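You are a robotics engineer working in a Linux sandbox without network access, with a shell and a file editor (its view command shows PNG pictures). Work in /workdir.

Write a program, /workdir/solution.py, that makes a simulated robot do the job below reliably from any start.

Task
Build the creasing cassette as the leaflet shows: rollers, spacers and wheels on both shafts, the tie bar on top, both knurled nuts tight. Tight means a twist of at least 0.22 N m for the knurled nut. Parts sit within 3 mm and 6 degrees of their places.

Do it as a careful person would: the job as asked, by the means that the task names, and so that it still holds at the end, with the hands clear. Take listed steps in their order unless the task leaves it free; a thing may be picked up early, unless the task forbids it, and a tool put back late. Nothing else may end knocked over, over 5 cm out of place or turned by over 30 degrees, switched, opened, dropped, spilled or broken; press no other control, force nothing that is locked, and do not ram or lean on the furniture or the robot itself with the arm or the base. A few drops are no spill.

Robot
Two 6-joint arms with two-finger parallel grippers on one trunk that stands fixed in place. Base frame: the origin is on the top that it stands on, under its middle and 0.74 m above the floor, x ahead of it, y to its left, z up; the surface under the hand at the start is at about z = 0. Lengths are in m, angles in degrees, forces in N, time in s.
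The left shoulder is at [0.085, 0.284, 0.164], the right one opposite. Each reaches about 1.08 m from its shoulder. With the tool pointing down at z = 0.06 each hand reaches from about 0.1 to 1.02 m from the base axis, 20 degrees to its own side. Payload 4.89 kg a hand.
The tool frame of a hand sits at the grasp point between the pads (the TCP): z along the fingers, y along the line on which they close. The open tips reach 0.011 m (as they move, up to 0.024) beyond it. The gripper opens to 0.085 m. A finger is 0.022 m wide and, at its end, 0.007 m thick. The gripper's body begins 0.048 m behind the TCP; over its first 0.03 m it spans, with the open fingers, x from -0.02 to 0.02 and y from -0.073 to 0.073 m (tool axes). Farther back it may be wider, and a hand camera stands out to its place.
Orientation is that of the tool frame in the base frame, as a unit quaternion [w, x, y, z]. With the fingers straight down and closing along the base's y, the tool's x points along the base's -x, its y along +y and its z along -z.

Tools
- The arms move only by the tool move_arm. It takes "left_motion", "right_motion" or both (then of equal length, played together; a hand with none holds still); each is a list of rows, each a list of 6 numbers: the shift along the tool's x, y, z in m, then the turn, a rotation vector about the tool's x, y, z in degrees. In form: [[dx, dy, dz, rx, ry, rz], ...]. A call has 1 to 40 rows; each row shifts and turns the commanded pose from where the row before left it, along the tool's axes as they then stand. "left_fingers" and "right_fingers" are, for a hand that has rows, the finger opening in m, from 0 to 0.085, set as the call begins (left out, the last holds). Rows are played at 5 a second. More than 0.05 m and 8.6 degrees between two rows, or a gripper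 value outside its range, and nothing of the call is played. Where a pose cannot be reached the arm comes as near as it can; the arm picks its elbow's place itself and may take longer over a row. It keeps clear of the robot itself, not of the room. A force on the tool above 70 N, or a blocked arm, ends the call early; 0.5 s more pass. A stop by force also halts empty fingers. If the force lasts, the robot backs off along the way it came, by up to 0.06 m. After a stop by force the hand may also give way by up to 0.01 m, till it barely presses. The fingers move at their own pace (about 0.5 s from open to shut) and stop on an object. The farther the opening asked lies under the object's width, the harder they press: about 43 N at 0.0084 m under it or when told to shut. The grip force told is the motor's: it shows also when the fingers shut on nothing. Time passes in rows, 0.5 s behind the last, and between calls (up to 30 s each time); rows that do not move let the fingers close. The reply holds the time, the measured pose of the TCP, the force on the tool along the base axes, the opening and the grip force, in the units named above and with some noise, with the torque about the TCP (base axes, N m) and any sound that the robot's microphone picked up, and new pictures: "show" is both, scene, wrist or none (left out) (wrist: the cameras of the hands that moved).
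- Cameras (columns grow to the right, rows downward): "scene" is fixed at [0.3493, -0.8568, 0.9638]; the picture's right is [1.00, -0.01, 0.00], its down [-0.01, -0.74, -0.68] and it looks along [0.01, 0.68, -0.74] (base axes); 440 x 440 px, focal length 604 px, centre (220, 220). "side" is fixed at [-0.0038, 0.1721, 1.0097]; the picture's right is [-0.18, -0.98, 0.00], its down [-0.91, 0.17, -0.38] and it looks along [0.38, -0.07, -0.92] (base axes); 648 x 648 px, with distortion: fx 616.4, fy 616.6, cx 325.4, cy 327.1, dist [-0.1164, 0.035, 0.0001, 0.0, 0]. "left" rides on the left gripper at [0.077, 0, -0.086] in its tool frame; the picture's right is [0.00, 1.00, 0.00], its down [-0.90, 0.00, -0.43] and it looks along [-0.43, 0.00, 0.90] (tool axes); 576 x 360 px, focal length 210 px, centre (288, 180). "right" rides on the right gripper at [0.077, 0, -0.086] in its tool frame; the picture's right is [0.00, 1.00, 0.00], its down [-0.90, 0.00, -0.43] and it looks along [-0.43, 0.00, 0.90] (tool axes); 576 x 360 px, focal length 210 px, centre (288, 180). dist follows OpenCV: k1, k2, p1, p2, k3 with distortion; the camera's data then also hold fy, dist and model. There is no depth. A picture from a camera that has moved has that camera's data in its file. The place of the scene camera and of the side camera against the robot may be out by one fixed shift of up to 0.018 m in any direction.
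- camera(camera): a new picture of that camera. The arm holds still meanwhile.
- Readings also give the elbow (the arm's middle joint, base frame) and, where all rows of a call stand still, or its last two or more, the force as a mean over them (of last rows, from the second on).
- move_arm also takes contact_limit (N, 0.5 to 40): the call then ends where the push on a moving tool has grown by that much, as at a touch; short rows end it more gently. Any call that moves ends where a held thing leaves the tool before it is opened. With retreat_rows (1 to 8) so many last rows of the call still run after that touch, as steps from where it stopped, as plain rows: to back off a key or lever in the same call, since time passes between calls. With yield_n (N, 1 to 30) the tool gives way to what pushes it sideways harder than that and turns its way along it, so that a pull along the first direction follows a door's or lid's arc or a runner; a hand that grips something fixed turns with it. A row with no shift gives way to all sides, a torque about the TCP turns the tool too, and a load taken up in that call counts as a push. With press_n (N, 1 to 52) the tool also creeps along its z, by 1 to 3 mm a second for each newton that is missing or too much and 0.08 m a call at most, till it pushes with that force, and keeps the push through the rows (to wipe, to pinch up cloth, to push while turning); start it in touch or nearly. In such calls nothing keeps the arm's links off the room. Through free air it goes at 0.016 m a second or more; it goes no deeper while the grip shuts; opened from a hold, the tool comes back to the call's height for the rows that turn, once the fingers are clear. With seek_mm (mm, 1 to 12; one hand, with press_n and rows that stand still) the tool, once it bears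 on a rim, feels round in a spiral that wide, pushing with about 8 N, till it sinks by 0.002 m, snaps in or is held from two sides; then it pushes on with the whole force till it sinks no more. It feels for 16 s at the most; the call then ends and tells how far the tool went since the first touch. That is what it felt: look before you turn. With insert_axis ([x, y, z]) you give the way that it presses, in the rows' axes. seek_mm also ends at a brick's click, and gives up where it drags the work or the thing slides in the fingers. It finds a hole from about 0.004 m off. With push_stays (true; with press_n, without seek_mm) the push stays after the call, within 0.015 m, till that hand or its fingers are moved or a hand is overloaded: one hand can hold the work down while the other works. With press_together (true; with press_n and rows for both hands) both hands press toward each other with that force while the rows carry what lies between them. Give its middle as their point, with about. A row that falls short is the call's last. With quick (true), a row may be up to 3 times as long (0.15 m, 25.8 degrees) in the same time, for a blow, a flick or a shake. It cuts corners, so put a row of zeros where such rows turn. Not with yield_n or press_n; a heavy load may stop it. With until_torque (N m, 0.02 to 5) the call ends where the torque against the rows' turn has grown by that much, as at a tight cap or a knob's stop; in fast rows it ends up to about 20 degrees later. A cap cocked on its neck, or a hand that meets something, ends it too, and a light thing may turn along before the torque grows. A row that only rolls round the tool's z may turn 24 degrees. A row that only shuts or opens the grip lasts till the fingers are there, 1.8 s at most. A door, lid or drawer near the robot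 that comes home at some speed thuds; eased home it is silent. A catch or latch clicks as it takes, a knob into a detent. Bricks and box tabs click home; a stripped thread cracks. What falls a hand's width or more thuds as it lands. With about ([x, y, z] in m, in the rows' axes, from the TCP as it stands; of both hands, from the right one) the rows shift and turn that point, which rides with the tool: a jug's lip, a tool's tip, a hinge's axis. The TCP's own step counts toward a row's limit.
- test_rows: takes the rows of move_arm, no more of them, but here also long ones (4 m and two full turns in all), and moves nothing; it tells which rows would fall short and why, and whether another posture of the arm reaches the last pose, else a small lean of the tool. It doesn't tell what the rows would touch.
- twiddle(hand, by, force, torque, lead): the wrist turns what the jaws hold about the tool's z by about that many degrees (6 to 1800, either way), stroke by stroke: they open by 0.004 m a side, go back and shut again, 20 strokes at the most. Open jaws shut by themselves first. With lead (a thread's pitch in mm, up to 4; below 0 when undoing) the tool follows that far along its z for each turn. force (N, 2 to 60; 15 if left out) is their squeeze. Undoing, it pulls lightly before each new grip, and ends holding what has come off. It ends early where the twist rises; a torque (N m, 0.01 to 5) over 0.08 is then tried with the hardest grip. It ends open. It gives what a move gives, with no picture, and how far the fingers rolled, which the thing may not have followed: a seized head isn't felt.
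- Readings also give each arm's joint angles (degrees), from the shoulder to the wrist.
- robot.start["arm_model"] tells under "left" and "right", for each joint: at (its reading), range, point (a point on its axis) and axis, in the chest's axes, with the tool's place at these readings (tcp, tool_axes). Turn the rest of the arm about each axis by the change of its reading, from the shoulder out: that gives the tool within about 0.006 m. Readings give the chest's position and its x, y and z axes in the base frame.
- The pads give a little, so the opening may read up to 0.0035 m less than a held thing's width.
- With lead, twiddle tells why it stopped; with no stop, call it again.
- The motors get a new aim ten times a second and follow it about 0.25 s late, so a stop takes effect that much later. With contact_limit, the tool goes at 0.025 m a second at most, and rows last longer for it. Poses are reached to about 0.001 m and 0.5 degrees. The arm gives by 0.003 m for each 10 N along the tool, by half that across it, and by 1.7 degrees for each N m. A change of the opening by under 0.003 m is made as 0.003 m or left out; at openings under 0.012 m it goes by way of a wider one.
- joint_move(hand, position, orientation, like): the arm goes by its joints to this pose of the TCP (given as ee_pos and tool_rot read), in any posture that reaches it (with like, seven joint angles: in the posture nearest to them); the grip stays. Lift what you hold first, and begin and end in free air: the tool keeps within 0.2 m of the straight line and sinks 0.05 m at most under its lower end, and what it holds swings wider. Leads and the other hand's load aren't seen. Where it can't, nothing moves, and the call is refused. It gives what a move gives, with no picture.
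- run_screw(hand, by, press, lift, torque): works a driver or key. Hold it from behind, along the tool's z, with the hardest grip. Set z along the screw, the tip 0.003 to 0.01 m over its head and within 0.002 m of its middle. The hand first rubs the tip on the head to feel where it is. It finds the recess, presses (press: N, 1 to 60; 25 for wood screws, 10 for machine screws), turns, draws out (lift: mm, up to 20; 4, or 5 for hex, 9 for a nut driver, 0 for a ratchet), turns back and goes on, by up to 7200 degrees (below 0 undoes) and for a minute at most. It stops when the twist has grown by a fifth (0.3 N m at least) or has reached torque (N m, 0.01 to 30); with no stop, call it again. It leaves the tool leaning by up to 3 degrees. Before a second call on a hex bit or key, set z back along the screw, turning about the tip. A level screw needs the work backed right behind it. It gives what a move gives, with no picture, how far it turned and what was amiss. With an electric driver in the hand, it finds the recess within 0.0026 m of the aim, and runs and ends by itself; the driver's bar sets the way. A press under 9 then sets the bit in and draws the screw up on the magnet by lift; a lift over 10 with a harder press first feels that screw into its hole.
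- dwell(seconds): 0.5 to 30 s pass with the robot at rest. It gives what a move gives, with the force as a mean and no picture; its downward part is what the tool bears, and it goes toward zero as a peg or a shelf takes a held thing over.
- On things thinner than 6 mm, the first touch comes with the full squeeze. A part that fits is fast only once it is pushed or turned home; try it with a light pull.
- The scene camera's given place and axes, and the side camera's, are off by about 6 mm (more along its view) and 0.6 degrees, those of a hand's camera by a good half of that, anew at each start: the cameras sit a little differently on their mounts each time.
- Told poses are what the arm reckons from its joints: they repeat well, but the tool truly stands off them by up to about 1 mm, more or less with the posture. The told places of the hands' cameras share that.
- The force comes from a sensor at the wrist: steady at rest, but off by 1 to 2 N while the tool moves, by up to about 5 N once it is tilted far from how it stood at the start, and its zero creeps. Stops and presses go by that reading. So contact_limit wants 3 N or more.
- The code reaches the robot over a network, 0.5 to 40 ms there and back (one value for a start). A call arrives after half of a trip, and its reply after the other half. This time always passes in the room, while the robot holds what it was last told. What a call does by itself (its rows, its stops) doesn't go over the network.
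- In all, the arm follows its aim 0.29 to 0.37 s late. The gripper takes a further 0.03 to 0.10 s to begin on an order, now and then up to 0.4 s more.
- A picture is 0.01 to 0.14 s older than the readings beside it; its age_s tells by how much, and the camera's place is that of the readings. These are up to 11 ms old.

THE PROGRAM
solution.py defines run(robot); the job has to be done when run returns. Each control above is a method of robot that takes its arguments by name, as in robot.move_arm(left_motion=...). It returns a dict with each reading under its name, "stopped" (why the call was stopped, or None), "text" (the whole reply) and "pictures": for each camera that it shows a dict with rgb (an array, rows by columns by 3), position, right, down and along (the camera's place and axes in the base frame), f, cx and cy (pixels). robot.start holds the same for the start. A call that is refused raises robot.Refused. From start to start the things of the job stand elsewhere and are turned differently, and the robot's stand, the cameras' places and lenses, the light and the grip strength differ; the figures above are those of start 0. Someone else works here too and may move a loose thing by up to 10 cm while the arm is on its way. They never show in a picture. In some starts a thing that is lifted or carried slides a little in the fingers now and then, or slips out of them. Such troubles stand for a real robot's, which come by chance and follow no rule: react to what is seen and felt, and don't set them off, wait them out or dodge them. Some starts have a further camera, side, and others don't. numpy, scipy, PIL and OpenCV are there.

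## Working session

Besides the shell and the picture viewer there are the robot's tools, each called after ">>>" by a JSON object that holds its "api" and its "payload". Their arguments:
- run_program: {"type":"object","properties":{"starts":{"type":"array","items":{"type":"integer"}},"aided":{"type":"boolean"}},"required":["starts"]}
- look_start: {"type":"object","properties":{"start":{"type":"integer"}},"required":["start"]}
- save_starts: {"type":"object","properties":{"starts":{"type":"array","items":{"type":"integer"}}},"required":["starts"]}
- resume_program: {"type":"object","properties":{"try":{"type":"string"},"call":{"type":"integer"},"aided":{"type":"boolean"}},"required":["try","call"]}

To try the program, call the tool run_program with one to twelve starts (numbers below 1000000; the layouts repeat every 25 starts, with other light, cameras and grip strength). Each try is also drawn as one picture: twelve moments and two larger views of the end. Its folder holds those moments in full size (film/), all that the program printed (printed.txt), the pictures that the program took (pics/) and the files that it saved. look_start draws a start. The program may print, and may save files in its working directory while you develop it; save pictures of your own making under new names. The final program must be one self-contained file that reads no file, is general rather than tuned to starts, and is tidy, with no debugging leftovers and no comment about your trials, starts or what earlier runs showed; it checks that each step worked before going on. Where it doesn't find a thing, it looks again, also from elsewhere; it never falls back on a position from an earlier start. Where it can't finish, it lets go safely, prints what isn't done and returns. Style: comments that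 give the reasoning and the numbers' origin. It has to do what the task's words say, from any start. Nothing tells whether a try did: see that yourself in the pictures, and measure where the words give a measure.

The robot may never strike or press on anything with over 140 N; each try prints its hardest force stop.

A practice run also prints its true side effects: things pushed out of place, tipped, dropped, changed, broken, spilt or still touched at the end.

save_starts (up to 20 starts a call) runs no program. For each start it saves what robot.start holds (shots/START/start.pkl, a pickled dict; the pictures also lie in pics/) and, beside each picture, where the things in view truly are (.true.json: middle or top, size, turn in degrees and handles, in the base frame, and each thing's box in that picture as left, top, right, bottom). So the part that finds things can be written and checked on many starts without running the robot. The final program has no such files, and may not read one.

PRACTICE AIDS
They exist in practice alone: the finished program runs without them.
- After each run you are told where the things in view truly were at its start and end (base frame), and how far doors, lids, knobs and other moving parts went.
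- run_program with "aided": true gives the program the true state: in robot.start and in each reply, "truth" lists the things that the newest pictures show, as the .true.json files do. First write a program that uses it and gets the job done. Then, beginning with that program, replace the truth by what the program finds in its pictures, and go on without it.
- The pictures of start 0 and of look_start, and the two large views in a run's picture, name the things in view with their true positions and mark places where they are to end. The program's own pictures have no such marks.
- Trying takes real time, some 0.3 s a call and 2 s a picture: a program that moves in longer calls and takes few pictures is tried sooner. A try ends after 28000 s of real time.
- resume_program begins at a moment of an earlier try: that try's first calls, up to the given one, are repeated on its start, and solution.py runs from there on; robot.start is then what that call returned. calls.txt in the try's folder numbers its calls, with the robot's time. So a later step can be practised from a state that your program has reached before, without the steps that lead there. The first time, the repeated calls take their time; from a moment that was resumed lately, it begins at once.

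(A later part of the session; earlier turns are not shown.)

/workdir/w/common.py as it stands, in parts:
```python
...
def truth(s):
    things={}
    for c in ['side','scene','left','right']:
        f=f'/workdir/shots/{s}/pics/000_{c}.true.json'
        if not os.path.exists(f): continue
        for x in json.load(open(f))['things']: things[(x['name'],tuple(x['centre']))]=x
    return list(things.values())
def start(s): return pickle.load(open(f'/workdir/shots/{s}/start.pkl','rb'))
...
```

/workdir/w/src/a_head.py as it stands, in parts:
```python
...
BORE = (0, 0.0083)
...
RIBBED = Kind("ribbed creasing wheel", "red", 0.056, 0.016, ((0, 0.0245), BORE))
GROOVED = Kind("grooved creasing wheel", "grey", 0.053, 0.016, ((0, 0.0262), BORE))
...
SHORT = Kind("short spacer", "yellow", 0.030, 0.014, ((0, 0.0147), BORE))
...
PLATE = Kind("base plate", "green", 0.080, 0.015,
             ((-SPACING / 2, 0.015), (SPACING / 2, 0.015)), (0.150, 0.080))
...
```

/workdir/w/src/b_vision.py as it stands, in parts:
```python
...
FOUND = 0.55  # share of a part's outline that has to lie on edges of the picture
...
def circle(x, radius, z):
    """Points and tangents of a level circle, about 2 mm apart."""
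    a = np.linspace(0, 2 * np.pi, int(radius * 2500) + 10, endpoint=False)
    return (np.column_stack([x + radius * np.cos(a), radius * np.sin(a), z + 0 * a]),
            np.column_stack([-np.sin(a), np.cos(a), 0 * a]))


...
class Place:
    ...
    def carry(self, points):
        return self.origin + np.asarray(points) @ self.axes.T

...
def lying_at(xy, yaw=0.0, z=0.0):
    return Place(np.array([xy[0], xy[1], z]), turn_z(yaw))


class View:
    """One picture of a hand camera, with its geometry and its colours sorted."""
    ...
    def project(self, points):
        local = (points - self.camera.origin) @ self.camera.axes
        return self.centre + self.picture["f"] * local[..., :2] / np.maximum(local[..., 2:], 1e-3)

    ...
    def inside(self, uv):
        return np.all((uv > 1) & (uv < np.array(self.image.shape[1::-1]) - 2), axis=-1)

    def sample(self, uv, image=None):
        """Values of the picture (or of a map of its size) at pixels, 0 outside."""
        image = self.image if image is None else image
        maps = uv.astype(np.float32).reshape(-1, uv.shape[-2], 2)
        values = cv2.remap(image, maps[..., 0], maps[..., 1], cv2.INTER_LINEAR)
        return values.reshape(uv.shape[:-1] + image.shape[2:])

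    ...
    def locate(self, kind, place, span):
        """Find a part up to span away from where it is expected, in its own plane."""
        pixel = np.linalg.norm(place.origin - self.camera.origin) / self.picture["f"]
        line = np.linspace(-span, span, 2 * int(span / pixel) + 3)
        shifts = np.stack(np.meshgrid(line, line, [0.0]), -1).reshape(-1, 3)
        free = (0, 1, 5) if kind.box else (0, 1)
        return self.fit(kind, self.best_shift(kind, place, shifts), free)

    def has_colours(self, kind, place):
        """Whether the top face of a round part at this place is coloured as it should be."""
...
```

```bash
cd /workdir; cat w/src/b_vision.py; cat w/t3.py; cat w/common.py
```

```text
# ---------------------------------------------------------------- seeing

# The part of the base frame that is mapped, in cells of CELL.
BENCH_X, BENCH_Y, CELL = (-0.10, 0.76), (-0.54, 0.72), 0.002
GRID = np.stack(np.meshgrid(np.arange(*BENCH_X, CELL), np.arange(*BENCH_Y, CELL), [0.0],
                            indexing="ij"), -1)[:, :, 0]

# Hues as (log red/green, log blue/yellow) relative to the bench top in the same
# picture, which takes out the light, the shadows and the camera's colour cast.
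# Black, steel and white all count as grey.
HUES = {"bench": (0, 0), "grey": (-0.13, 0.33), "blue": (-0.65, 1.0), "red": (0.7, -0.2),
        "yellow": (0.04, -0.36), "green": (-0.38, 0.33)}
FOUND = 0.55  # share of a part's outline that has to lie on edges of the picture
UP = np.array([0.0, 0.0, 1.0])


def turn_z(degrees):
    return Rotation.from_euler("z", degrees, degrees=True).as_matrix()


def circle(x, radius, z):
    """Points and tangents of a level circle, about 2 mm apart."""
    a = np.linspace(0, 2 * np.pi, int(radius * 2500) + 10, endpoint=False)
    return (np.column_stack([x + radius * np.cos(a), radius * np.sin(a), z + 0 * a]),
            np.column_stack([-np.sin(a), np.cos(a), 0 * a]))


def outline(kind):
    """Points and tangents of the edges on a part's top face, in its own frame."""
    pieces = [circle(x, radius, kind.height) for x, radius in kind.circles]
    if kind.box:
        corners = np.array([(1, 1), (-1, 1), (-1, -1), (1, -1), (1, 1)]) * kind.box / 2
        for a, b in zip(corners, corners[1:]):
            length = np.linalg.norm(b - a)
            s = np.linspace(0.08, 0.92, int(length / 0.004))[:, None]
            pieces.append((np.hstack([a + s * (b - a), kind.height + 0 * s]),
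                           np.tile([*(b - a) / length, 0], (len(s), 1))))
    return tuple(np.vstack(column) for column in zip(*pieces))


@dataclass
class Place:
    """Where a part is: the origin and the axes of its frame."""
    origin: np.ndarray
    axes: np.ndarray

    def moved(self, step):
        """Shifted and turned (rotation vector, radians) in its own axes."""
        return Place(self.origin + self.axes @ step[:3],
                     self.axes @ Rotation.from_rotvec(step[3:]).as_matrix())

    def carry(self, points):
        return self.origin + np.asarray(points) @ self.axes.T

    @property
    def yaw(self):
        return np.degrees(np.arctan2(self.axes[1, 0], self.axes[0, 0]))


def lying_at(xy, yaw=0.0, z=0.0):
    return Place(np.array([xy[0], xy[1], z]), turn_z(yaw))


class View:
    """One picture of a hand camera, with its geometry and its colours sorted."""

    def __init__(self, picture, mount):
        self.picture = picture
        # The slight blur takes the grain out and keeps the edges.
        self.image = cv2.GaussianBlur(picture["rgb"].astype(np.float32), (0, 0), 0.7)
        self.centre = np.array([picture["cx"], picture["cy"]]) - 0.5
        self.mount(mount)
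        logs = np.log(self.image + 6)
        hue = np.dstack([logs[..., 0] - logs[..., 1], logs[..., 2] - logs[..., :2].mean(2)])
        # In front of the leaflet most of what is in sight is bare bench. The
        # near-black fingers are left out by their brightness.
        uv = self.project(GRID[50:300:3, 60:-60:3].reshape(-1, 3))
        uv = uv[self.inside(uv)]
        light = self.sample(uv).mean(1)
        uv = uv[light > 0.5 * np.percentile(light, 75)]
        self.hue = hue - np.median(self.sample(uv, hue), axis=0)
        self.labels = np.argmin([np.square(self.hue - h).sum(2) for h in HUES.values()], axis=0)
        dark = self.image.mean(2) < 0.3 * np.median(self.sample(uv).mean(1))
        self.labels[dark & (self.labels == 0)] = list(HUES).index("grey")

    def mount(self, error):
        """Place the camera: where it is told to be, moved by its mount's error."""
        axes = np.column_stack([self.picture[key] for key in ("right", "down", "along")])
        self.camera = Place(np.array(self.picture["position"]), axes).moved(error)

    def project(self, points):
        local = (points - self.camera.origin) @ self.camera.axes
        return self.centre + self.picture["f"] * local[..., :2] / np.maximum(local[..., 2:], 1e-3)

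    def on_level(self, pixel, z):
        ray = self.camera.axes @ [*(pixel - self.centre) / self.picture["f"], 1]
        return self.camera.origin + ray * (z - self.camera.origin[2]) / ray[2]

    def inside(self, uv):
        return np.all((uv > 1) & (uv < np.array(self.image.shape[1::-1]) - 2), axis=-1)

    def sample(self, uv, image=None):
        """Values of the picture (or of a map of its size) at pixels, 0 outside."""
        image = self.image if image is None else image
        maps = uv.astype(np.float32).reshape(-1, uv.shape[-2], 2)
        values = cv2.remap(image, maps[..., 0], maps[..., 1], cv2.INTER_LINEAR)
        return values.reshape(uv.shape[:-1] + image.shape[2:])

    def from_above(self, colour, z):
        """Where this colour lies, as a map of the bench on the level z."""
        mask = (self.labels == list(HUES).index(colour)).astype(np.float32)
        return self.sample(self.project(GRID + z * UP), mask)

    def normals(self, points, tangents):
        uv = self.project(points)
        along = self.project(points + 1e-4 * tangents) - uv
        along /= np.linalg.norm(along, axis=-1, keepdims=True) + 1e-12
        return uv, along[..., ::-1] * (1, -1)

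    def edges_near(self, points, tangents, reach):
        """For each point of an outline the edge across it within reach pixels:
        its pixel, its normal, and a weight that is 1 for a clear edge."""
        uv, normal = self.normals(points, tangents)
        steps = np.arange(-reach - 1, reach + 1.01, 0.5)
        profile = self.sample(uv[:, None] + steps[:, None] * normal[:, None])
        slope = np.linalg.norm(profile[:, 2:] - profile[:, :-2], axis=2)
        before, at, after = slope[:, :-2], slope[:, 1:-1], slope[:, 2:]
        steps = steps[2:-2]
        peaks = at * (at >= before) * (at >= after) * np.exp(-0.5 * (steps / reach) ** 2)
        best = np.arange(len(uv)), peaks.argmax(1)
        bend = np.minimum(before[best] - 2 * at[best] + after[best], -1e-6)
        offset = steps[best[1]] + 0.25 * np.clip((before[best] - after[best]) / bend, -1, 1)
        # Grain alone gives slopes of up to about 2 grey levels a pixel.
        weight = np.clip((peaks[best] - 1.5) / 5, 0, 1) * self.inside(uv)
        return uv + offset[:, None] * normal, normal, weight

    def best_shift(self, kind, place, shifts):
        """The place, shifted by that one of the shifts (in its own axes) which
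        lays the part's outline on the most contrast."""
        points, tangents = outline(kind)
        points = place.carry(points)
        _, normal = self.normals(points, tangents @ place.axes.T)
        uv = self.project(points + (shifts @ place.axes.T)[:, None])
        contrast = np.linalg.norm(self.sample(uv + 0.7 * normal) - self.sample(uv - 0.7 * normal),
                                  axis=2) * self.inside(uv)
        best = np.argmax(np.mean(contrast / (contrast + 20), axis=1))
        return place.moved(np.r_[shifts[best], 0, 0, 0])

    def fit(self, kind, place, free):
        """Lay the part's outline on the picture's edges by changing the free ones
        of its six coordinates. Gives the place and the share of it that fits."""
        points, tangents = outline(kind)
        basis = np.eye(6)[list(free)]
        for reach in (2.5, 2.0, 1.5):
            pixels, normal, weight = self.edges_near(place.carry(points),
                                                     tangents @ place.axes.T, reach)

            def misses(trial):
                return np.sum((self.project(trial.carry(points)) - pixels) * normal, axis=1)

            for _ in range(3):
                miss = misses(place)
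                slopes = np.column_stack([(misses(place.moved(1e-5 * e)) - miss) / 1e-5
                                          for e in basis])
                weighted = slopes.T * weight / (1 + (4 * miss / reach) ** 2)
                step = np.linalg.solve(weighted @ slopes + np.eye(len(basis)), -weighted @ miss)
                place = place.moved(step @ basis)
        return place, float(np.mean(weight * (np.abs(misses(place)) < 0.7)))

    def locate(self, kind, place, span):
        """Find a part up to span away from where it is expected, in its own plane."""
        pixel = np.linalg.norm(place.origin - self.camera.origin) / self.picture["f"]
        line = np.linspace(-span, span, 2 * int(span / pixel) + 3)
        shifts = np.stack(np.meshgrid(line, line, [0.0]), -1).reshape(-1, 3)
        free = (0, 1, 5) if kind.box else (0, 1)
        return self.fit(kind, self.best_shift(kind, place, shifts), free)

    def has_colours(self, kind, place):
        """Whether the top face of a round part at this place is coloured as it should be."""
        def ring(radius, image=None):
            uv = self.project(place.carry(circle(0, radius, kind.height)[0]))
            return np.median(self.sample(uv, image), axis=0)

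        hue = ring((kind.circles[0][1] + kind.circles[1][1]) / 2, self.hue)
        # Glare bleaches brass toward the hue of the bench, which is thus no rival.
        nearest = min(list(HUES)[1:], key=lambda name: np.linalg.norm(hue - HUES[name]))
        if kind in (ROLLER, GROOVED):  # both are grey, but a roller's tyre is black
            tyre = ring(0.0215).mean() < 0.72 * ring(0.0125).mean()
            return nearest == "grey" and tyre == (kind is ROLLER)
        return nearest == kind.colour

    def round_guesses(self, kind):
        """Spots where a disc of the part's size and colour stands out."""
        radius = kind.width / 2
        half = int((radius + 0.012) / CELL)
        r = np.hypot(*np.mgrid[-half:half + 1, -half:half + 1]) * CELL
        face = (r > kind.circles[1][1] + 0.001) & (r < radius - 0.001)
        around = (r > radius + 0.004) & (r < radius + 0.012)
        match = cv2.filter2D(self.from_above(kind.colour, kind.height), -1,
                             face / face.sum() - around / around.sum())
        peaks = (match > 0.3) & (match == cv2.dilate(match, np.ones((15, 15), np.uint8)))
        spots, count = ndimage.label(peaks)
        return [lying_at(GRID[spots == n][0]) for n in range(1, count + 1)]

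    def oblong_guesses(self, kind):
        """Patches of the part's colour with about its length and width."""
        mask = (self.from_above(kind.colour, kind.height) > 0.5).astype(np.uint8)
        if kind is PLATE:  # close the gaps where the shafts cross it
            mask = cv2.morphologyEx(mask, cv2.MORPH_CLOSE, np.ones((15, 15), np.uint8))
            mask = cv2.morphologyEx(mask, cv2.MORPH_OPEN, np.ones((17, 17), np.uint8))
        guesses = []
        for contour in cv2.findContours(mask, cv2.RETR_EXTERNAL, cv2.CHAIN_APPROX_NONE)[0]:
            (column, row), size, angle = cv2.minAreaRect(contour)
            if np.all(np.abs(np.sort(size)[::-1] * CELL - kind.box) < 0.025):
                yaw = 90 - angle if size[0] > size[1] else -angle
                guesses.append(lying_at(GRID[0, 0, :2] + CELL * np.array([row, column]), yaw))
        return guesses

    def detect(self):
        """All parts that lie flat on the bench, as (kind, place, share that fits)."""
        found = []
        for kind in (*ROUND_KINDS, BAR, PLATE):
            for guess in self.oblong_guesses(kind) if kind.box else self.round_guesses(kind):
                place, share = self.locate(kind, guess, 0.010)
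                if share > FOUND and (kind.box or self.has_colours(kind, place)):
                    found.append((kind, place, share))
        kept = []
        for item in sorted(found, key=lambda item: -item[2]):
            if all(np.linalg.norm(item[1].origin - other[1].origin) > 0.02 for other in kept):
                kept.append(item)
        return kept


import sys,time
from common import *
exec(open('src/a_head.py').read()+open('src/b_vision.py').read())
M=pickle.load(open('mounts.pkl','rb'))
st={}; fp=[]; fn=[]
for run in sorted(glob.glob('../runs/013_*')):
    s=int(run.split('start')[1]); L=pickle.load(open(run+'/log.pkl','rb')); T=truth(s); cnt={}
    if s==10: T.append(dict(name='rubber pull roller',centre=[.19,.529,.009],size=[.053,.053,.018]))
    t0=time.time(); pl=[]
    for i,(tag,h,pic,_) in enumerate(L):
        v=View(pic,M[s,h] if len(sys.argv)>1 else np.zeros(6)); D=v.detect(); hit=set()
        for k,p,sc in D:
            if k is PLATE: pl.append([*p.origin[:2]*1000,p.yaw%180,sc]); continue
            m=[j for j,t in enumerate(T) if t['name']==k.name and np.linalg.norm(p.origin[:2]-t['centre'][:2])<0.015]
            if m: st.setdefault(k.name,[]).append([sc,1000*np.linalg.norm(p.origin[:2]-T[m[0]]['centre'][:2])]); cnt[m[0]]=cnt.get(m[0],0)+1; hit.add(m[0])
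            else:
                u=v.project(p.origin).astype(int); im=cv2.resize(cv2.getRectSubPix(pic['rgb'],(60,60),(float(u[0]),float(u[1]))),(120,120)); cv2.putText(im,f'{k.name[:5]} {sc:.2f}',(2,12),0,.45,(0,255,255)); fp.append(im)
        for j,t in enumerate(T):
            u=v.project(np.array(t['centre']))
            if j not in hit and t['size'][2]<0.03 and 25<u[0]<550 and 22<u[1]<200:
                im=cv2.resize(cv2.getRectSubPix(pic['rgb'],(60,60),(float(u[0]),float(u[1]))),(120,120)); cv2.putText(im,f'{s}/{i}',(2,12),0,.45,(255,0,255)); fn.append(im)
    print(s,'%.2fs/pic'%((time.time()-t0)/len(L)),[cnt.get(j,0) for j,t in enumerate(T) if t['size'][2]<0.03],'plate',len(pl),np.mean(pl,0).round(2),np.std(pl,0).round(2))
for k,a in st.items(): print(k,len(a),np.percentile(np.array(a)[:,0],[0,10,50]).round(2),np.percentile(np.array(a)[:,1],[50,90,100]).round(1))
print(len(fp),len(fn))
save('v',tile((fp+fn)[:96],16))
import pickle, json, numpy as np, cv2, glob, os
def truth(s):
    things={}
    for c in ['side','scene','left','right']:
        f=f'/workdir/shots/{s}/pics/000_{c}.true.json'
        if not os.path.exists(f): continue
        for x in json.load(open(f))['things']: things[(x['name'],tuple(x['centre']))]=x
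    return list(things.values())
def start(s): return pickle.load(open(f'/workdir/shots/{s}/start.pkl','rb'))
def proj(c,P):
    d=np.asarray(P,float)-np.asarray(c['position'])
    z=d@np.asarray(c['along']); x=d@np.asarray(c['right'])/z; y=d@np.asarray(c['down'])/z
    if 'dist' in c:
        k1,k2,p1,p2,k3=c['dist']; r2=x*x+y*y; g=1+k1*r2+k2*r2*r2+k3*r2**3
        x,y=x*g+2*p1*x*y+p2*(r2+2*x*x), y*g+p1*(r2+2*y*y)+2*p2*x*y
    return np.stack([c['cx']+c['f']*x, c['cy']+c.get('fy',c['f'])*y],-1)
def zoom(img,x0,y0,w,h,k=6,grid=10):
    z=cv2.resize(img[y0:y0+h,x0:x0+w],None,fx=k,fy=k,interpolation=cv2.INTER_CUBIC).copy()
    if grid:
        for x in range((x0//grid+1)*grid,x0+w,grid):
            X=int((x-x0)*k); cv2.line(z,(X,0),(X,8),(0,255,255)); 
            if x%(2*grid)==0: cv2.putText(z,str(x),(X-12,20),0,.4,(0,255,255))
        for y in range((y0//grid+1)*grid,y0+h,grid):
            Y=int((y-y0)*k); cv2.line(z,(0,Y),(8,Y),(0,255,255)); cv2.putText(z,str(y),(10,Y+4),0,.4,(0,255,255))
    return z
def save(n,im): cv2.imwrite(f'/workdir/w/{n}.png',np.ascontiguousarray(im[...,::-1]))
def tile(ims,cols):
    h=max(i.shape[0] for i in ims); w=max(i.shape[1] for i in ims)
    ims=[np.pad(i,((0,h-i.shape[0]),(0,w-i.shape[1]),(0,0))) for i in ims]
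    while len(ims)%cols: ims.append(ims[0]*0)
    return np.vstack([np.hstack(ims[i:i+cols]) for i in range(0,len(ims),cols)])
```

```bash
cd /workdir; cat w/lib0.py; cat w/t2.py; cat w/e7.py; cat w/show.py
```

```text
import numpy as np, cv2, pickle
from scipy.spatial.transform import Rotation as Rot
DOWN=np.diag([-1.,1,-1])
def ori(yaw=0,tilt=0):
    return Rot.from_euler('z',yaw,degrees=True).as_matrix()@DOWN@Rot.from_euler('y',tilt,degrees=True).as_matrix()
class B:
    def __init__(s,robot): s.r=robot; s.last=robot.start; s.log=[]
    def pose(s,h):
        q=s.last[h+'_tool_rot']
        return np.array(s.last[h+'_ee_pos'],float),Rot.from_quat([*q[1:],q[0]]).as_matrix()
    def rows(s,h,p,R,step=0.04,ang=7):
        p0,R0=s.pose(h); p=np.array(p,float)
        if R is None: R=R0
        v=Rot.from_matrix(R0.T@R).as_rotvec()
        n=max(1,int(np.ceil(max(np.linalg.norm(p-p0)/step,np.degrees(np.linalg.norm(v))/ang))))
        out=[]
        for i in range(n):
            Ri=R0@Rot.from_rotvec(v*i/n).as_matrix()
            out.append([float(x) for x in (*(Ri.T@(p-p0)/n),*np.degrees(v/n))])
        return out
    def rep(s,h,tag=''):
        r=s.last
        print(tag,h,'t',r['clock'],r[h+'_ee_pos'],r[h+'_tool_rot'],'F',r[h+'_wrist_force'],'T',r[h+'_wrist_torque'],'gap',r[h+'_finger_gap'],r[h+'_grip_force'],'stop',r['stopped'])
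    def go(s,h,p,R=None,f=None,step=0.04,ang=7,still=0,**k):
        rows=s.rows(h,p,R,step,ang)+[[0]*6]*still
        return s.mv(h,rows,f,**k)
    def mv(s,h,rows,f=None,**k):
        a={h+'_motion':rows}
        if f is not None: a[h+'_fingers']=f
        s.last=s.r.move_arm(**a,**k); s.rep(h)
        return s.last
    def pic(s,c,tag=''):
        r=s.r.camera(camera=c); 
        s.log.append((tag,c,r['pictures'][c],{k:v for k,v in r.items() if k!='pictures'}))
        return r['pictures'][c]
    def save(s): pickle.dump(s.log,open('log.pkl','wb'))
    def last_(s,h): print('   >>',[l for l in s.last['text'].split('\n') if not l.startswith(('left_','right_','chest','clock'))], s.last[h+'_joint angles'])
from common import *
from vis0 import *
from scipy.optimize import least_squares
np.set_printoptions(precision=2,suppress=True,linewidth=200)
K={'rubber pull roller':(.018,[.0155,.0083]),'long spacer':(.026,[.015,.0083]),'ribbed creasing wheel':(.016,[.025,.0083]),'short spacer':(.014,[.015,.0083]),'grooved creasing wheel':(.016,[.0265,.0083]),'knurled nut':(.015,[.0142,.0045])}
def model(k,p,rad=None):
    H,rs=K[k]; c=[circle(p[0],p[1],H,r,int(r*2500)+8) for r in rs]
    if rad is not None: c=[circle(p[0],p[1],H,q,int(r*2500)+8) for r,q in zip(rs,rad)]
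    return np.vstack([a for a,b in c]),np.vstack([b for a,b in c])
RES={k:[] for k in K}; RAD={k:[] for k in K}; M={}
for run in sorted(glob.glob('../runs/013_*')):
    s=int(run.split('start')[1]); L=pickle.load(open(run+'/log.pkl','rb'))
    T=[t for t in truth(s) if t['name'] in K]
    for h in ('right','left'):
        V=[View(l[2]) for l in L if l[1]==h]; m=np.zeros(6); X=np.array([t['centre'][:2] for t in T])
        for rnd in range(3):
            obs=[]
            for i,v in enumerate(V):
                v.set(m)
                for j,t in enumerate(T):
                    k=t['name']; H=K[k][0]; u=v.proj(np.array([*X[j],H]))
                    if not(25<u[0]<551 and 20<u[1]<200): continue
                    p,sc=fit(v,lambda p:model(k,p),X[j],(4,2.5,1.5) if rnd==0 else (2,1.5))
                    if sc>0.55: obs.append((i,j,v.proj(np.array([*p,H]))))
                    if sc>0.55 and rnd==2 and np.linalg.norm(v.p-[*p,0])<0.36:
                        RAD[k].append(fit(v,lambda p:model(k,p,p[2:]),[*p,*K[k][1]],(1.5,1.5))[0][2:])
            def res(x):
                for v in V: v.set(x[:6])
                Y=x[6:].reshape(-1,2)
                return np.concatenate([(V[i].proj(np.array([*Y[j],K[T[j]['name']][0]]))-u)/0.4 for i,j,u in obs]+[x[:3]/.0035,x[3:6]/.006,(x[6:]-X.ravel())/1])
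            o=least_squares(res,np.r_[m,X.ravel()],loss='soft_l1',x_scale=0.001); m=o.x[:6]; X=o.x[6:].reshape(-1,2)
        r=res(o.x)[:2*len(obs)].reshape(-1,2)*0.4
        for (i,j,u),e in zip(obs,r): RES[T[j]['name']].append(np.linalg.norm(e))
        seen=[j for j in range(len(T)) if sum(o_[1]==j for o_ in obs)>=2]
        e=1000*(X-[t['centre'][:2] for t in T])[seen]
        C=np.linalg.pinv(o.jac.T@o.jac)
        print(s,h,len(obs),'t',m[:3]*1000,'r',np.degrees(m[3:]),'sd',np.sqrt(np.diag(C))[:3]*1000,'rms px %.2f'%np.sqrt((r**2).mean()),'err mean',e.mean(0),'sd',e.std(0))
        M[s,h]=m
for k in K: print(k,np.percentile(RES[k],[50,90]),np.median(RAD[k],0)*1000,np.std(RAD[k],0)*1000)
pickle.dump(M,open('mounts.pkl','wb'))
def run(robot):
    b=B(robot)
    def pic(h,tag):
        r=robot.camera(camera=h); b.log.append((tag,h,r['pictures'][h],{k:v for k,v in b.last.items() if k not in('pictures','text','truth')}))
    def go(h,p,yaw,tilt):
        b.last=robot.move_arm(**{h+'_motion':b.rows(h,p,ori(yaw,tilt),0.045,8)+[[0]*6]})
        if b.last['stopped'] or np.linalg.norm(b.pose(h)[0]-p)>0.003: print('SHORT',h,p,b.last['stopped'])
    go('left',[0.42,0.48,0.42],0,0)
    for h,s in (('right',1),('left',-1)):
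        foot=np.array([0.06,-0.42*s])
        if h=='left': go('right',[0.42,-0.48,0.42],0,0)
        for az,r,tilt in ((15,0.50,5),(5,0.30,18),(40,0.30,18),(65,0.34,18)):
            p=foot+r*np.array([np.cos(np.radians(az)),s*np.sin(np.radians(az))])
            go(h,[*p,0.24],s*az,tilt); pic(h,'s')
        for yaw,z,tilt in ((90,0.24,10),(90,0.19,0),(0,0.19,0),(-80,0.19,0)):
            go(h,[0.376,0.09,z],s*yaw,tilt); pic(h,'b')
        go(h,[0.376,0.09,0.24],0,0)
    b.save()
import sys
from common import *
run=sorted(glob.glob('/workdir/runs/*'))[-1] if sys.argv[1]=='-' else '/workdir/runs/'+sys.argv[1]
L=pickle.load(open(run+'/log.pkl','rb'))
idx=eval(sys.argv[2]) if len(sys.argv)>2 else range(len(L))
k=float(sys.argv[3]) if len(sys.argv)>3 else 1
cols=int(sys.argv[4]) if len(sys.argv)>4 else 3
ims=[]
for i in idx:
    im=cv2.resize(L[i][2]['rgb'],None,fx=k,fy=k,interpolation=cv2.INTER_CUBIC if k>1 else cv2.INTER_AREA).copy()
    cv2.putText(im,f'{i} {L[i][0]}',(5,20),0,.6,(0,255,255),2); ims.append(im)
save('v',tile(ims,cols))
```

```bash
cd /workdir/w; python3 t3.py cal; python3 show.py 013_start8 "range(16)" 0.66 4; cp v.png v2.png; python3 t3.py cal >/dev/null
```

```text
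10 0.48s/pic [9, 9, 4, 8, 9, 4, 11, 11, 11, 4, 12, 9, 12, 12, 1] plate 10 [374.44  90.12  89.88   0.66] [0.31 0.36 0.08 0.07]
11 0.46s/pic [14, 8, 9, 4, 10, 7, 11, 11, 3, 4, 7, 7, 6, 4, 12] plate 11 [375.1   89.74  89.75   0.68] [0.61 0.36 0.17 0.07]
17 0.47s/pic [11, 8, 6, 10, 8, 9, 8, 10, 6, 8, 8, 10, 9, 8, 13] plate 10 [374.36  89.62  89.87   0.66] [0.37 0.71 0.09 0.05]
23 0.50s/pic [7, 2, 11, 8, 6, 8, 3, 7, 15, 10, 6, 11, 11, 13, 8] plate 7 [374.79  89.67  89.92   0.64] [0.34 0.51 0.21 0.05]
3 0.48s/pic [6, 11, 4, 7, 4, 3, 9, 12, 7, 2, 2, 5, 8, 11, 3] plate 7 [374.25  90.05  89.82   0.63] [0.42 0.49 0.12 0.05]
8 0.51s/pic [4, 4, 6, 2, 5, 13, 11, 5, 13, 8, 7, 9, 6, 3, 11] plate 9 [374.3   90.61  89.9    0.66] [0.73 0.55 0.16 0.04]
rubber pull roller 191 [0.57 0.75 0.99] [ 0.8  1.5 12.6]
short spacer 75 [0.57 0.67 0.92] [ 0.7  1.4 13.9]
knurled nut 110 [0.58 0.76 0.95] [0.8 1.7 2.6]
grooved creasing wheel 97 [0.55 0.63 0.97] [0.7 1.8 3.9]
ribbed creasing wheel 82 [0.55 0.56 0.65] [1.  1.7 2.6]
long spacer 98 [0.57 0.72 0.95] [0.7 1.7 4.8]
tie bar 49 [0.61 0.78 0.9 ] [0.9 1.9 4.3]
349 28
```

View /workdir/w/v2.png

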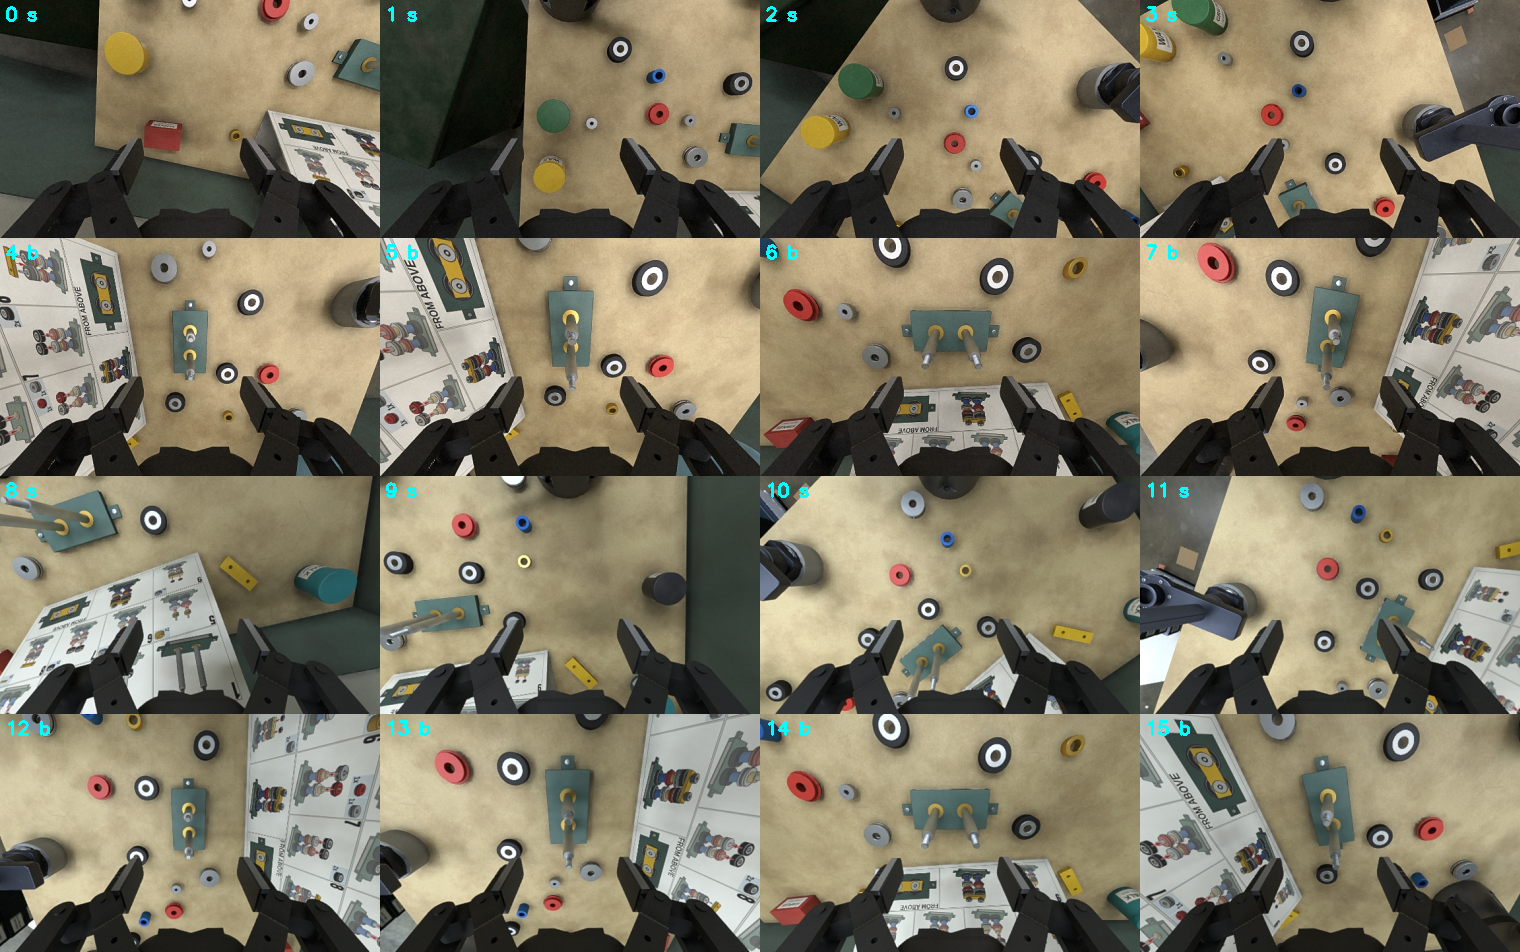

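```bash
cd /workdir/w; python3 - <<'E'
s=open('src/b_vision.py').read()
s=s.replace('''    def round_guesses(self, kind):''','''    def stands_alone(self, kind, place):
        """Whether there is mostly bare bench round this place, as there is round
        a loose part but not round a print on the leaflet or a collar of the plate."""
        radius = np.hypot(*kind.box) / 2 if kind.box else kind.width / 2
        uv = self.project(place.carry(circle(0, radius + 0.009, kind.height / 2)[0]))
        uv = np.rint(uv[self.inside(uv)]).astype(int)
        return len(uv) > 0 and np.mean(self.labels[uv[:, 1], uv[:, 0]] == 0) > 0.5

    def round_guesses(self, kind):''')
s=s.replace('''if share > FOUND and (kind.box or self.has_colours(kind, place)):''','''if (share > FOUND and self.stands_alone(kind, place)
                        and (kind.box or self.has_colours(kind, place))):''')
open('src/b_vision.py','w').write(s)
E
python3 t3.py cal
```

```text
10 0.49s/pic [9, 8, 4, 8, 9, 4, 11, 11, 11, 3, 12, 9, 12, 12, 1] plate 10 [374.44  90.12  89.88   0.66] [0.31 0.36 0.08 0.07]
11 0.48s/pic [14, 7, 9, 4, 10, 7, 11, 11, 3, 3, 7, 7, 6, 4, 12] plate 11 [375.1   89.74  89.75   0.68] [0.61 0.36 0.17 0.07]
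17 0.49s/pic [11, 6, 6, 10, 8, 9, 8, 8, 5, 8, 8, 10, 9, 8, 13] plate 10 [374.36  89.62  89.87   0.66] [0.37 0.71 0.09 0.05]
23 0.47s/pic [7, 2, 11, 8, 6, 8, 3, 7, 15, 10, 6, 11, 11, 13, 8] plate 7 [374.79  89.67  89.92   0.64] [0.34 0.51 0.21 0.05]
3 0.44s/pic [6, 11, 4, 7, 4, 4, 9, 12, 7, 2, 2, 5, 8, 11, 3] plate 7 [374.25  90.05  89.82   0.63] [0.42 0.49 0.12 0.05]
8 0.47s/pic [4, 3, 6, 2, 5, 13, 11, 5, 13, 8, 7, 9, 5, 3, 11] plate 9 [374.3   90.61  89.9    0.66] [0.73 0.55 0.16 0.04]
rubber pull roller 192 [0.57 0.74 0.99] [ 0.8  1.6 12.6]
short spacer 73 [0.58 0.7  0.92] [ 0.7  1.3 13.9]
knurled nut 110 [0.58 0.76 0.95] [0.8 1.7 2.6]
grooved creasing wheel 96 [0.55 0.64 0.98] [0.7 1.7 3.9]
ribbed creasing wheel 82 [0.55 0.56 0.65] [1.  1.7 2.6]
long spacer 91 [0.57 0.79 0.95] [0.7 1.5 3.4]
tie bar 48 [0.74 0.8  0.91] [0.8 1.7 3.4]
43 29
```

View /workdir/w/v.png

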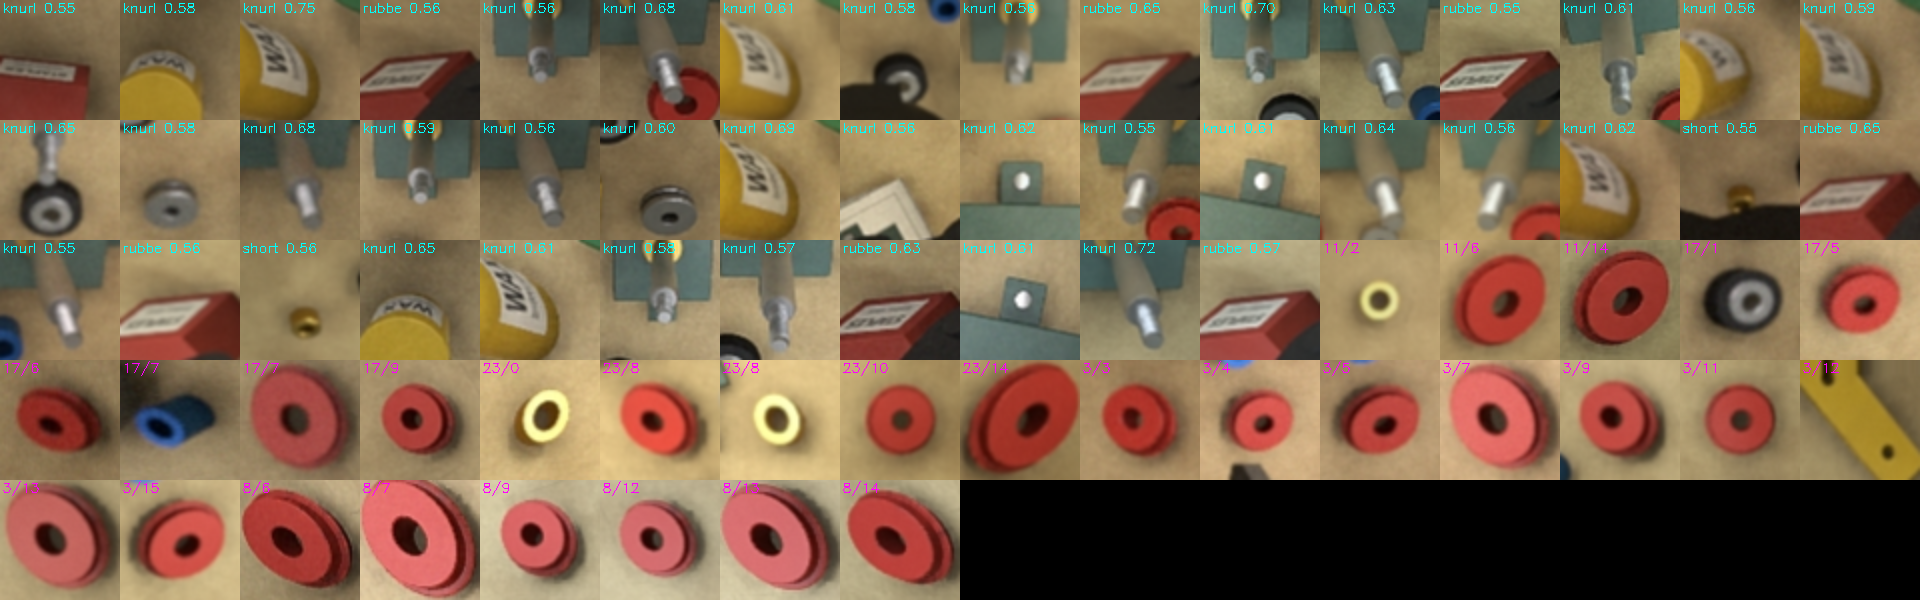

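```bash
cd /workdir/w; cat > t4.py <<'E'
import sys,time,dataclasses
from common import *
exec(open('src/a_head.py').read()+open('src/b_vision.py').read())
M=pickle.load(open('mounts.pkl','rb'))
V=[]
for run in sorted(glob.glob('../runs/013_*')):
    s=int(run.split('start')[1]); L=pickle.load(open(run+'/log.pkl','rb')); T=truth(s)
    for i,(tag,h,pic,_) in enumerate(L): V.append((View(pic,M[s,h]),T))
def score(k):
    out=[]
    for v,T in V:
        for t in T:
            if t['name']!=k.name: continue
            u=v.project(np.array(t['centre']))
            if 35<u[0]<540 and 30<u[1]<190:
                p,sc=v.locate(k,lying_at(t['centre']),0.003); out.append((sc,1000*np.linalg.norm(p.origin[:2]-t['centre'][:2])))
    out=np.array(out); return len(out),np.percentile(out[:,0],[5,20,50]).round(2),np.percentile(out[:,1],[50,90]).round(2)
for r in (.022,.023,.0235,.024,.025,.0255,.026,.027,.028):
    print(r,score(dataclasses.replace(RIBBED,circles=((0,r),BORE))))
for r in (.0255,.0262,.0266):
    print('g',r,score(dataclasses.replace(GROOVED,circles=((0,r),BORE))))
def ps(k):
    out=[]
    for v,T in V:
        u=v.project(np.array([.3745,.09,.015]))
        if 100<u[0]<470 and 70<u[1]<160: out.append(v.locate(k,lying_at((.3745,.09),90),0.003)[1])
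    return np.percentile(out,[5,50]).round(2)
for h in (.012,.013,.014,.015,.016):
  for b in ((.148,.078),(.15,.08),(.15,.076),(.152,.08),(.146,.08)):
    print(h,b,ps(dataclasses.replace(PLATE,height=h,box=b)))
# glare hue
for v,T in V:
    for t in T:
        if t['name']==SHORT.name:
            u=v.project(np.array(t['centre']))
            if 35<u[0]<540 and 30<u[1]<190:
                p,sc=v.locate(SHORT,lying_at(t['centre']),0.003)
                uv=v.project(p.carry(circle(0,.0115,.014)[0])); hue=np.median(v.sample(uv,v.hue),0)
                if hue[1]>-.22: print(hue.round(2),np.median(v.sample(uv),0),sc)
E
python3 t4.py; python3 -c "
from common import *
for t in truth(8): print(t)
" | cut -c1-220
```

```text
0.022 (58, array([0.37, 0.43, 0.56]), array([0.7 , 1.18]))
0.023 (58, array([0.76, 0.81, 0.88]), array([0.57, 1.09]))
0.0235 (58, array([0.72, 0.78, 0.85]), array([0.69, 1.21]))
0.024 (58, array([0.56, 0.63, 0.73]), array([0.96, 1.55]))
0.025 (58, array([0.41, 0.45, 0.53]), array([0.99, 2.08]))
0.0255 (58, array([0.38, 0.54, 0.61]), array([1.32, 2.41]))
0.026 (58, array([0.43, 0.53, 0.61]), array([1.21, 3.09]))
0.027 (58, array([0.47, 0.57, 0.71]), array([2.14, 4.12]))
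0.028 (58, array([0.37, 0.42, 0.52]), array([2.22, 4.69]))
g 0.0255 (47, array([0.61, 0.72, 0.87]), array([0.67, 1.13]))
g 0.0262 (47, array([0.88, 0.97, 1.  ]), array([0.62, 1.09]))
g 0.0266 (47, array([0.81, 0.92, 0.96]), array([0.59, 1.02]))
0.012 (0.148, 0.078) [0.38 0.52]
0.012 (0.15, 0.08) [0.59 0.66]
0.012 (0.15, 0.076) [0.44 0.49]
0.012 (0.152, 0.08) [0.53 0.63]
0.012 (0.146, 0.08) [0.42 0.59]
0.013 (0.148, 0.078) [0.42 0.6 ]
0.013 (0.15, 0.08) [0.58 0.66]
0.013 (0.15, 0.076) [0.44 0.51]
0.013 (0.152, 0.08) [0.51 0.63]
0.013 (0.146, 0.08) [0.47 0.6 ]
0.014 (0.148, 0.078) [0.52 0.64]
0.014 (0.15, 0.08) [0.59 0.66]
0.014 (0.15, 0.076) [0.45 0.54]
0.014 (0.152, 0.08) [0.52 0.6 ]
0.014 (0.146, 0.08) [0.5 0.6]
0.015 (0.148, 0.078) [0.56 0.68]
0.015 (0.15, 0.08) [0.55 0.63]
0.015 (0.15, 0.076) [0.44 0.56]
0.015 (0.152, 0.08) [0.47 0.59]
0.015 (0.146, 0.08) [0.51 0.61]
0.016 (0.148, 0.078) [0.61 0.71]
0.016 (0.15, 0.08) [0.54 0.64]
0.016 (0.15, 0.076) [0.37 0.56]
0.016 (0.152, 0.08) [0.49 0.59]
0.016 (0.146, 0.08) [0.55 0.66]
[-0.08 -0.22] [253.84328 240.57681 134.4419 ] 1.0
[-0.07 -0.19] [252.34923 235.86742 130.40428] 1.0
[-0.11 -0.01] [227.19855 220.32896 144.90956] 1.0
[-0.14  0.04] [254.28549 253.13588 170.32065] 1.0
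[-0.13  0.09] [254.6307  254.18803 180.51744] 1.0
[-0.06 -0.05] [252.58778 252.07425 182.581  ] 1.0
{'name': 'rubber pull roller', 'centre': [0.189, -0.294, 0.009], 'size': [0.053, 0.053, 0.018], 'yaw': -136.0, 'tilt': 0, 'foot_top_z': [0.0, 0.018]}
{'name': 'long spacer', 'centre': [0.186, 0.308, 0.013], 'size': [0.03, 0.03, 0.026], 'yaw': -26.0, 'tilt': 0, 'foot_top_z': [0.0, 0.026]}
{'name': 'ribbed creasing wheel', 'centre': [0.328, -0.18, 0.008], 'size': [0.056, 0.056, 0.016], 'yaw': -45.0, 'tilt': 0, 'foot_top_z': [0.0, 0.016]}
{'name': 'short spacer', 'centre': [0.611, -0.149, 0.007], 'size': [0.03, 0.03, 0.014], 'yaw': 180.0, 'tilt': 0, 'foot_top_z': [0.0, 0.014], 'box': [265, 148, 281, 164]}
{'name': 'grooved creasing wheel', 'centre': [0.077, 0.299, 0.008], 'size': [0.053, 0.053, 0.016], 'yaw': -131.0, 'tilt': 0, 'foot_top_z': [0.0, 0.016]}
{'name': 'rubber pull roller', 'centre': [0.241, -0.002, 0.009], 'size': [0.053, 0.053, 0.018], 'yaw': -5.0, 'tilt': 0, 'foot_top_z': [0.0, 0.018]}
{'name': 'rubber pull roller', 'centre': [0.281, 0.166, 0.009], 'size': [0.053, 0.053, 0.018], 'yaw': -92.0, 'tilt': 0, 'foot_top_z': [0.0, 0.018]}
{'name': 'long spacer', 'centre': [0.242, -0.203, 0.013], 'size': [0.03, 0.03, 0.026], 'yaw': 0.0, 'tilt': 0, 'foot_top_z': [0.0, 0.026]}
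{'name': 'grooved creasing wheel', 'centre': [0.429, -0.067, 0.008], 'size': [0.053, 0.053, 0.016], 'yaw': -127.0, 'tilt': 0, 'foot_top_z': [0.0, 0.016], 'box': [303, 29, 337, 69]}
{'name': 'short spacer', 'centre': [0.267, 0.296, 0.007], 'size': [0.03, 0.03, 0.014], 'yaw': 35.0, 'tilt': 0, 'foot_top_z': [0.0, 0.014]}
{'name': 'ribbed creasing wheel', 'centre': [0.174, 0.169, 0.008], 'size': [0.056, 0.056, 0.016], 'yaw': -87.0, 'tilt': 0, 'foot_top_z': [0.0, 0.016]}
{'name': 'rubber pull roller', 'centre': [0.413, 0.249, 0.009], 'size': [0.053, 0.053, 0.018], 'yaw': -76.0, 'tilt': 0, 'foot_top_z': [0.0, 0.018], 'box': [496, 17, 542, 59]}
{'name': 'tie bar', 'centre': [0.573, 0.406, 0.005], 'size': [0.1, 0.03, 0.01], 'yaw': -142.0, 'tilt': 0, 'foot_top_z': [0.0, 0.01], 'box': [556, 111, 567, 122]}
{'name': 'knurled nut', 'centre': [0.364, -0.341, 0.008], 'size': [0.029, 0.029, 0.015], 'yaw': 88.0, 'tilt': 0, 'foot_top_z': [0.0, 0.015], 'box': [128, 0, 151, 12]}
{'name': 'knurled nut', 'centre': [0.338, -0.102, 0.008], 'size': [0.029, 0.029, 0.015], 'yaw': -33.0, 'tilt': 0, 'foot_top_z': [0.0, 0.015]}
{'name': 'leaflet', 'centre': [0.608, 0.119, 0.133], 'size': [0.42, 0.193, 0.265], 'yaw': -86.0, 'tilt': 0, 'foot_top_z': [0.0, 0.265], 'box': [300, 96, 576, 299]}
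```

```bash
cd /workdir/w; python3 - <<'E'
from common import *
s=start(0)
print({k:(v if k not in('pictures','text','arm_model') else '...') for k,v in s.items()})
print(s['arm_model'])
print(s['pictures']['left'].keys())
E
cat >> t4.py <<'E'
E
python3 - <<'E'
import os
os.chdir('/workdir/w')
src=open('t4.py').read()
exec(src[:src.index('for r in (.022')]); exec(src[src.index('def ps(k)'):src.index('for h in (.012')])
for h in (.0155,.016,.0165):
  for b in ((.148,.078),(.147,.077),(.149,.079)):
    print(h,b,[ps(dataclasses.replace(PLATE,height=h,box=b,circles=((-.028,r),(.028,r)))) for r in (.0135,.0142,.015,.0157)])
print(ps(dataclasses.replace(PLATE,height=.016,box=(.148,.078),circles=())))
E
```

```text
{'stopped': None, 'text': '...', 'clock': 0.0, 'left_ee_pos': [0.4815, 0.3625, 0.3918], 'left_tool_rot': [0.001, 0.0, 1.0, 0.0], 'left_wrist_force': [0.0, 0.0, 0.0], 'left_wrist_torque': [0.0, 0.0, 0.0], 'left_finger_gap': 0.0853, 'left_grip_force': 0.1, 'left_joint angles': [-10.7, -11.6, 0.0, 93.7, 82.2, 90.0, -10.6], 'left_elbow': [-0.0218, 0.397, 0.58], 'right_ee_pos': [0.4627, -0.106, 0.3963], 'right_tool_rot': [0.0, 0.001, 1.0, 0.0], 'right_wrist_force': [0.0, 0.0, 0.0], 'right_wrist_torque': [0.0, 0.0, 0.0], 'right_finger_gap': 0.0853, 'right_grip_force': 0.1, 'right_joint angles': [22.8, 0.6, 0.0, 82.2, 82.7, 90.0, 22.8], 'right_elbow': [0.061, -0.4119, 0.589], 'chest position': [-0.0001, -0.0002, 0.1639], 'chest axes': [[1.0, -0.0004, 0.0], [0.0004, 1.0, 0.0], [0.0, 0.0, 1.0]], 'pictures': '...', 'arm_model': '...'}
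{'left': {'at': [-10.67, -11.58, 0.0, 93.75, 82.21, 89.95, -10.59], 'range': [[-170.0, 170.0], [-95.0, 112.0], [0.0, 0.0], [2.0, 164.0], [-66.0, 273.0], [-170.0, 170.0], [-175.0, 175.0]], 'point': [[0.06, 0.42, 0.0], [0.0855, 0.2844, 0.0], [0.0855, 0.2844, 0.0], [-0.0225, 0.3973, 0.4164], [0.3591, 0.4692, 0.4698], [0.3826, 0.3444, 0.4698], [0.481, 0.3629, 0.3699]], 'axis': [[0.0, 0.0, -1.0], [-0.1851, 0.9827, 0.0], [0.0, 0.0, 0.0], [-0.1851, 0.9827, 0.0], [0.1851, -0.9827, 0.0], [0.9827, 0.1851, 0.0008], [-0.0009, 0.0007, 1.0]], 'slides': [False, False, False, False, False, False, False], 'tcp': [0.4811, 0.3628, 0.2278], 'tool_axes': [[-1.0, -0.0013, -0.0009], [-0.0013, 1.0, -0.0007], [0.0009, -0.0007, -1.0]]}, 'right': {'at': [22.75, 0.57, 0.0, 82.18, 82.73, 89.99, 22.8], 'range': [[-170.0, 170.0], [-95.0, 112.0], [0.0, 0.0], [2.0, 164.0], [-66.0, 273.0], [-170.0, 170.0], [-175.0, 175.0]], 'point': [[0.06, -0.42, 0.0], [0.0066, -0.2927, 0.0], [0.0066, -0.2927, 0.0], [0.0612, -0.4119, 0.425], [0.4198, -0.2615, 0.4745], [0.3706, -0.1444, 0.4745], [0.4628, -0.1057, 0.3745]], 'axis': [[0.0, 0.0, 1.0], [-0.3868, 0.9222, 0.0], [0.0, 0.0, 0.0], [-0.3868, 0.9222, 0.0], [0.3868, -0.9222, 0.0], [-0.9222, -0.3868, 0.0002], [-0.0003, 0.0, -1.0]], 'slides': [False, False, False, False, False, False, False], 'tcp': [0.4628, -0.1057, 0.2325], 'tool_axes': [[-1.0, 0.0008, 0.0003], [0.0008, 1.0, 0.0], [-0.0003, 0.0, -1.0]]}}
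dict_keys(['position', 'right', 'down', 'along', 'f', 'cx', 'cy', 'age_s', 'rgb'])
0.0155 (0.148, 0.078) [array([0.51, 0.61]), array([0.52, 0.63]), array([0.58, 0.7 ]), array([0.54, 0.66])]
0.0155 (0.147, 0.077) [array([0.42, 0.53]), array([0.43, 0.55]), array([0.52, 0.62]), array([0.48, 0.57])]
0.0155 (0.149, 0.079) [array([0.52, 0.62]), array([0.54, 0.66]), array([0.6, 0.7]), array([0.53, 0.65])]
0.016 (0.148, 0.078) [array([0.5, 0.6]), array([0.57, 0.65]), array([0.61, 0.71]), array([0.52, 0.65])]
0.016 (0.147, 0.077) [array([0.46, 0.55]), array([0.47, 0.58]), array([0.53, 0.64]), array([0.48, 0.59])]
0.016 (0.149, 0.079) [array([0.5 , 0.62]), array([0.56, 0.65]), array([0.62, 0.69]), array([0.53, 0.62])]
0.0165 (0.148, 0.078) [array([0.51, 0.62]), array([0.58, 0.66]), array([0.62, 0.71]), array([0.52, 0.64])]
0.0165 (0.147, 0.077) [array([0.47, 0.56]), array([0.49, 0.59]), array([0.57, 0.65]), array([0.49, 0.59])]
0.0165 (0.149, 0.079) [array([0.52, 0.62]), array([0.56, 0.65]), array([0.63, 0.68]), array([0.54, 0.6 ])]
[0.62 0.82]
```

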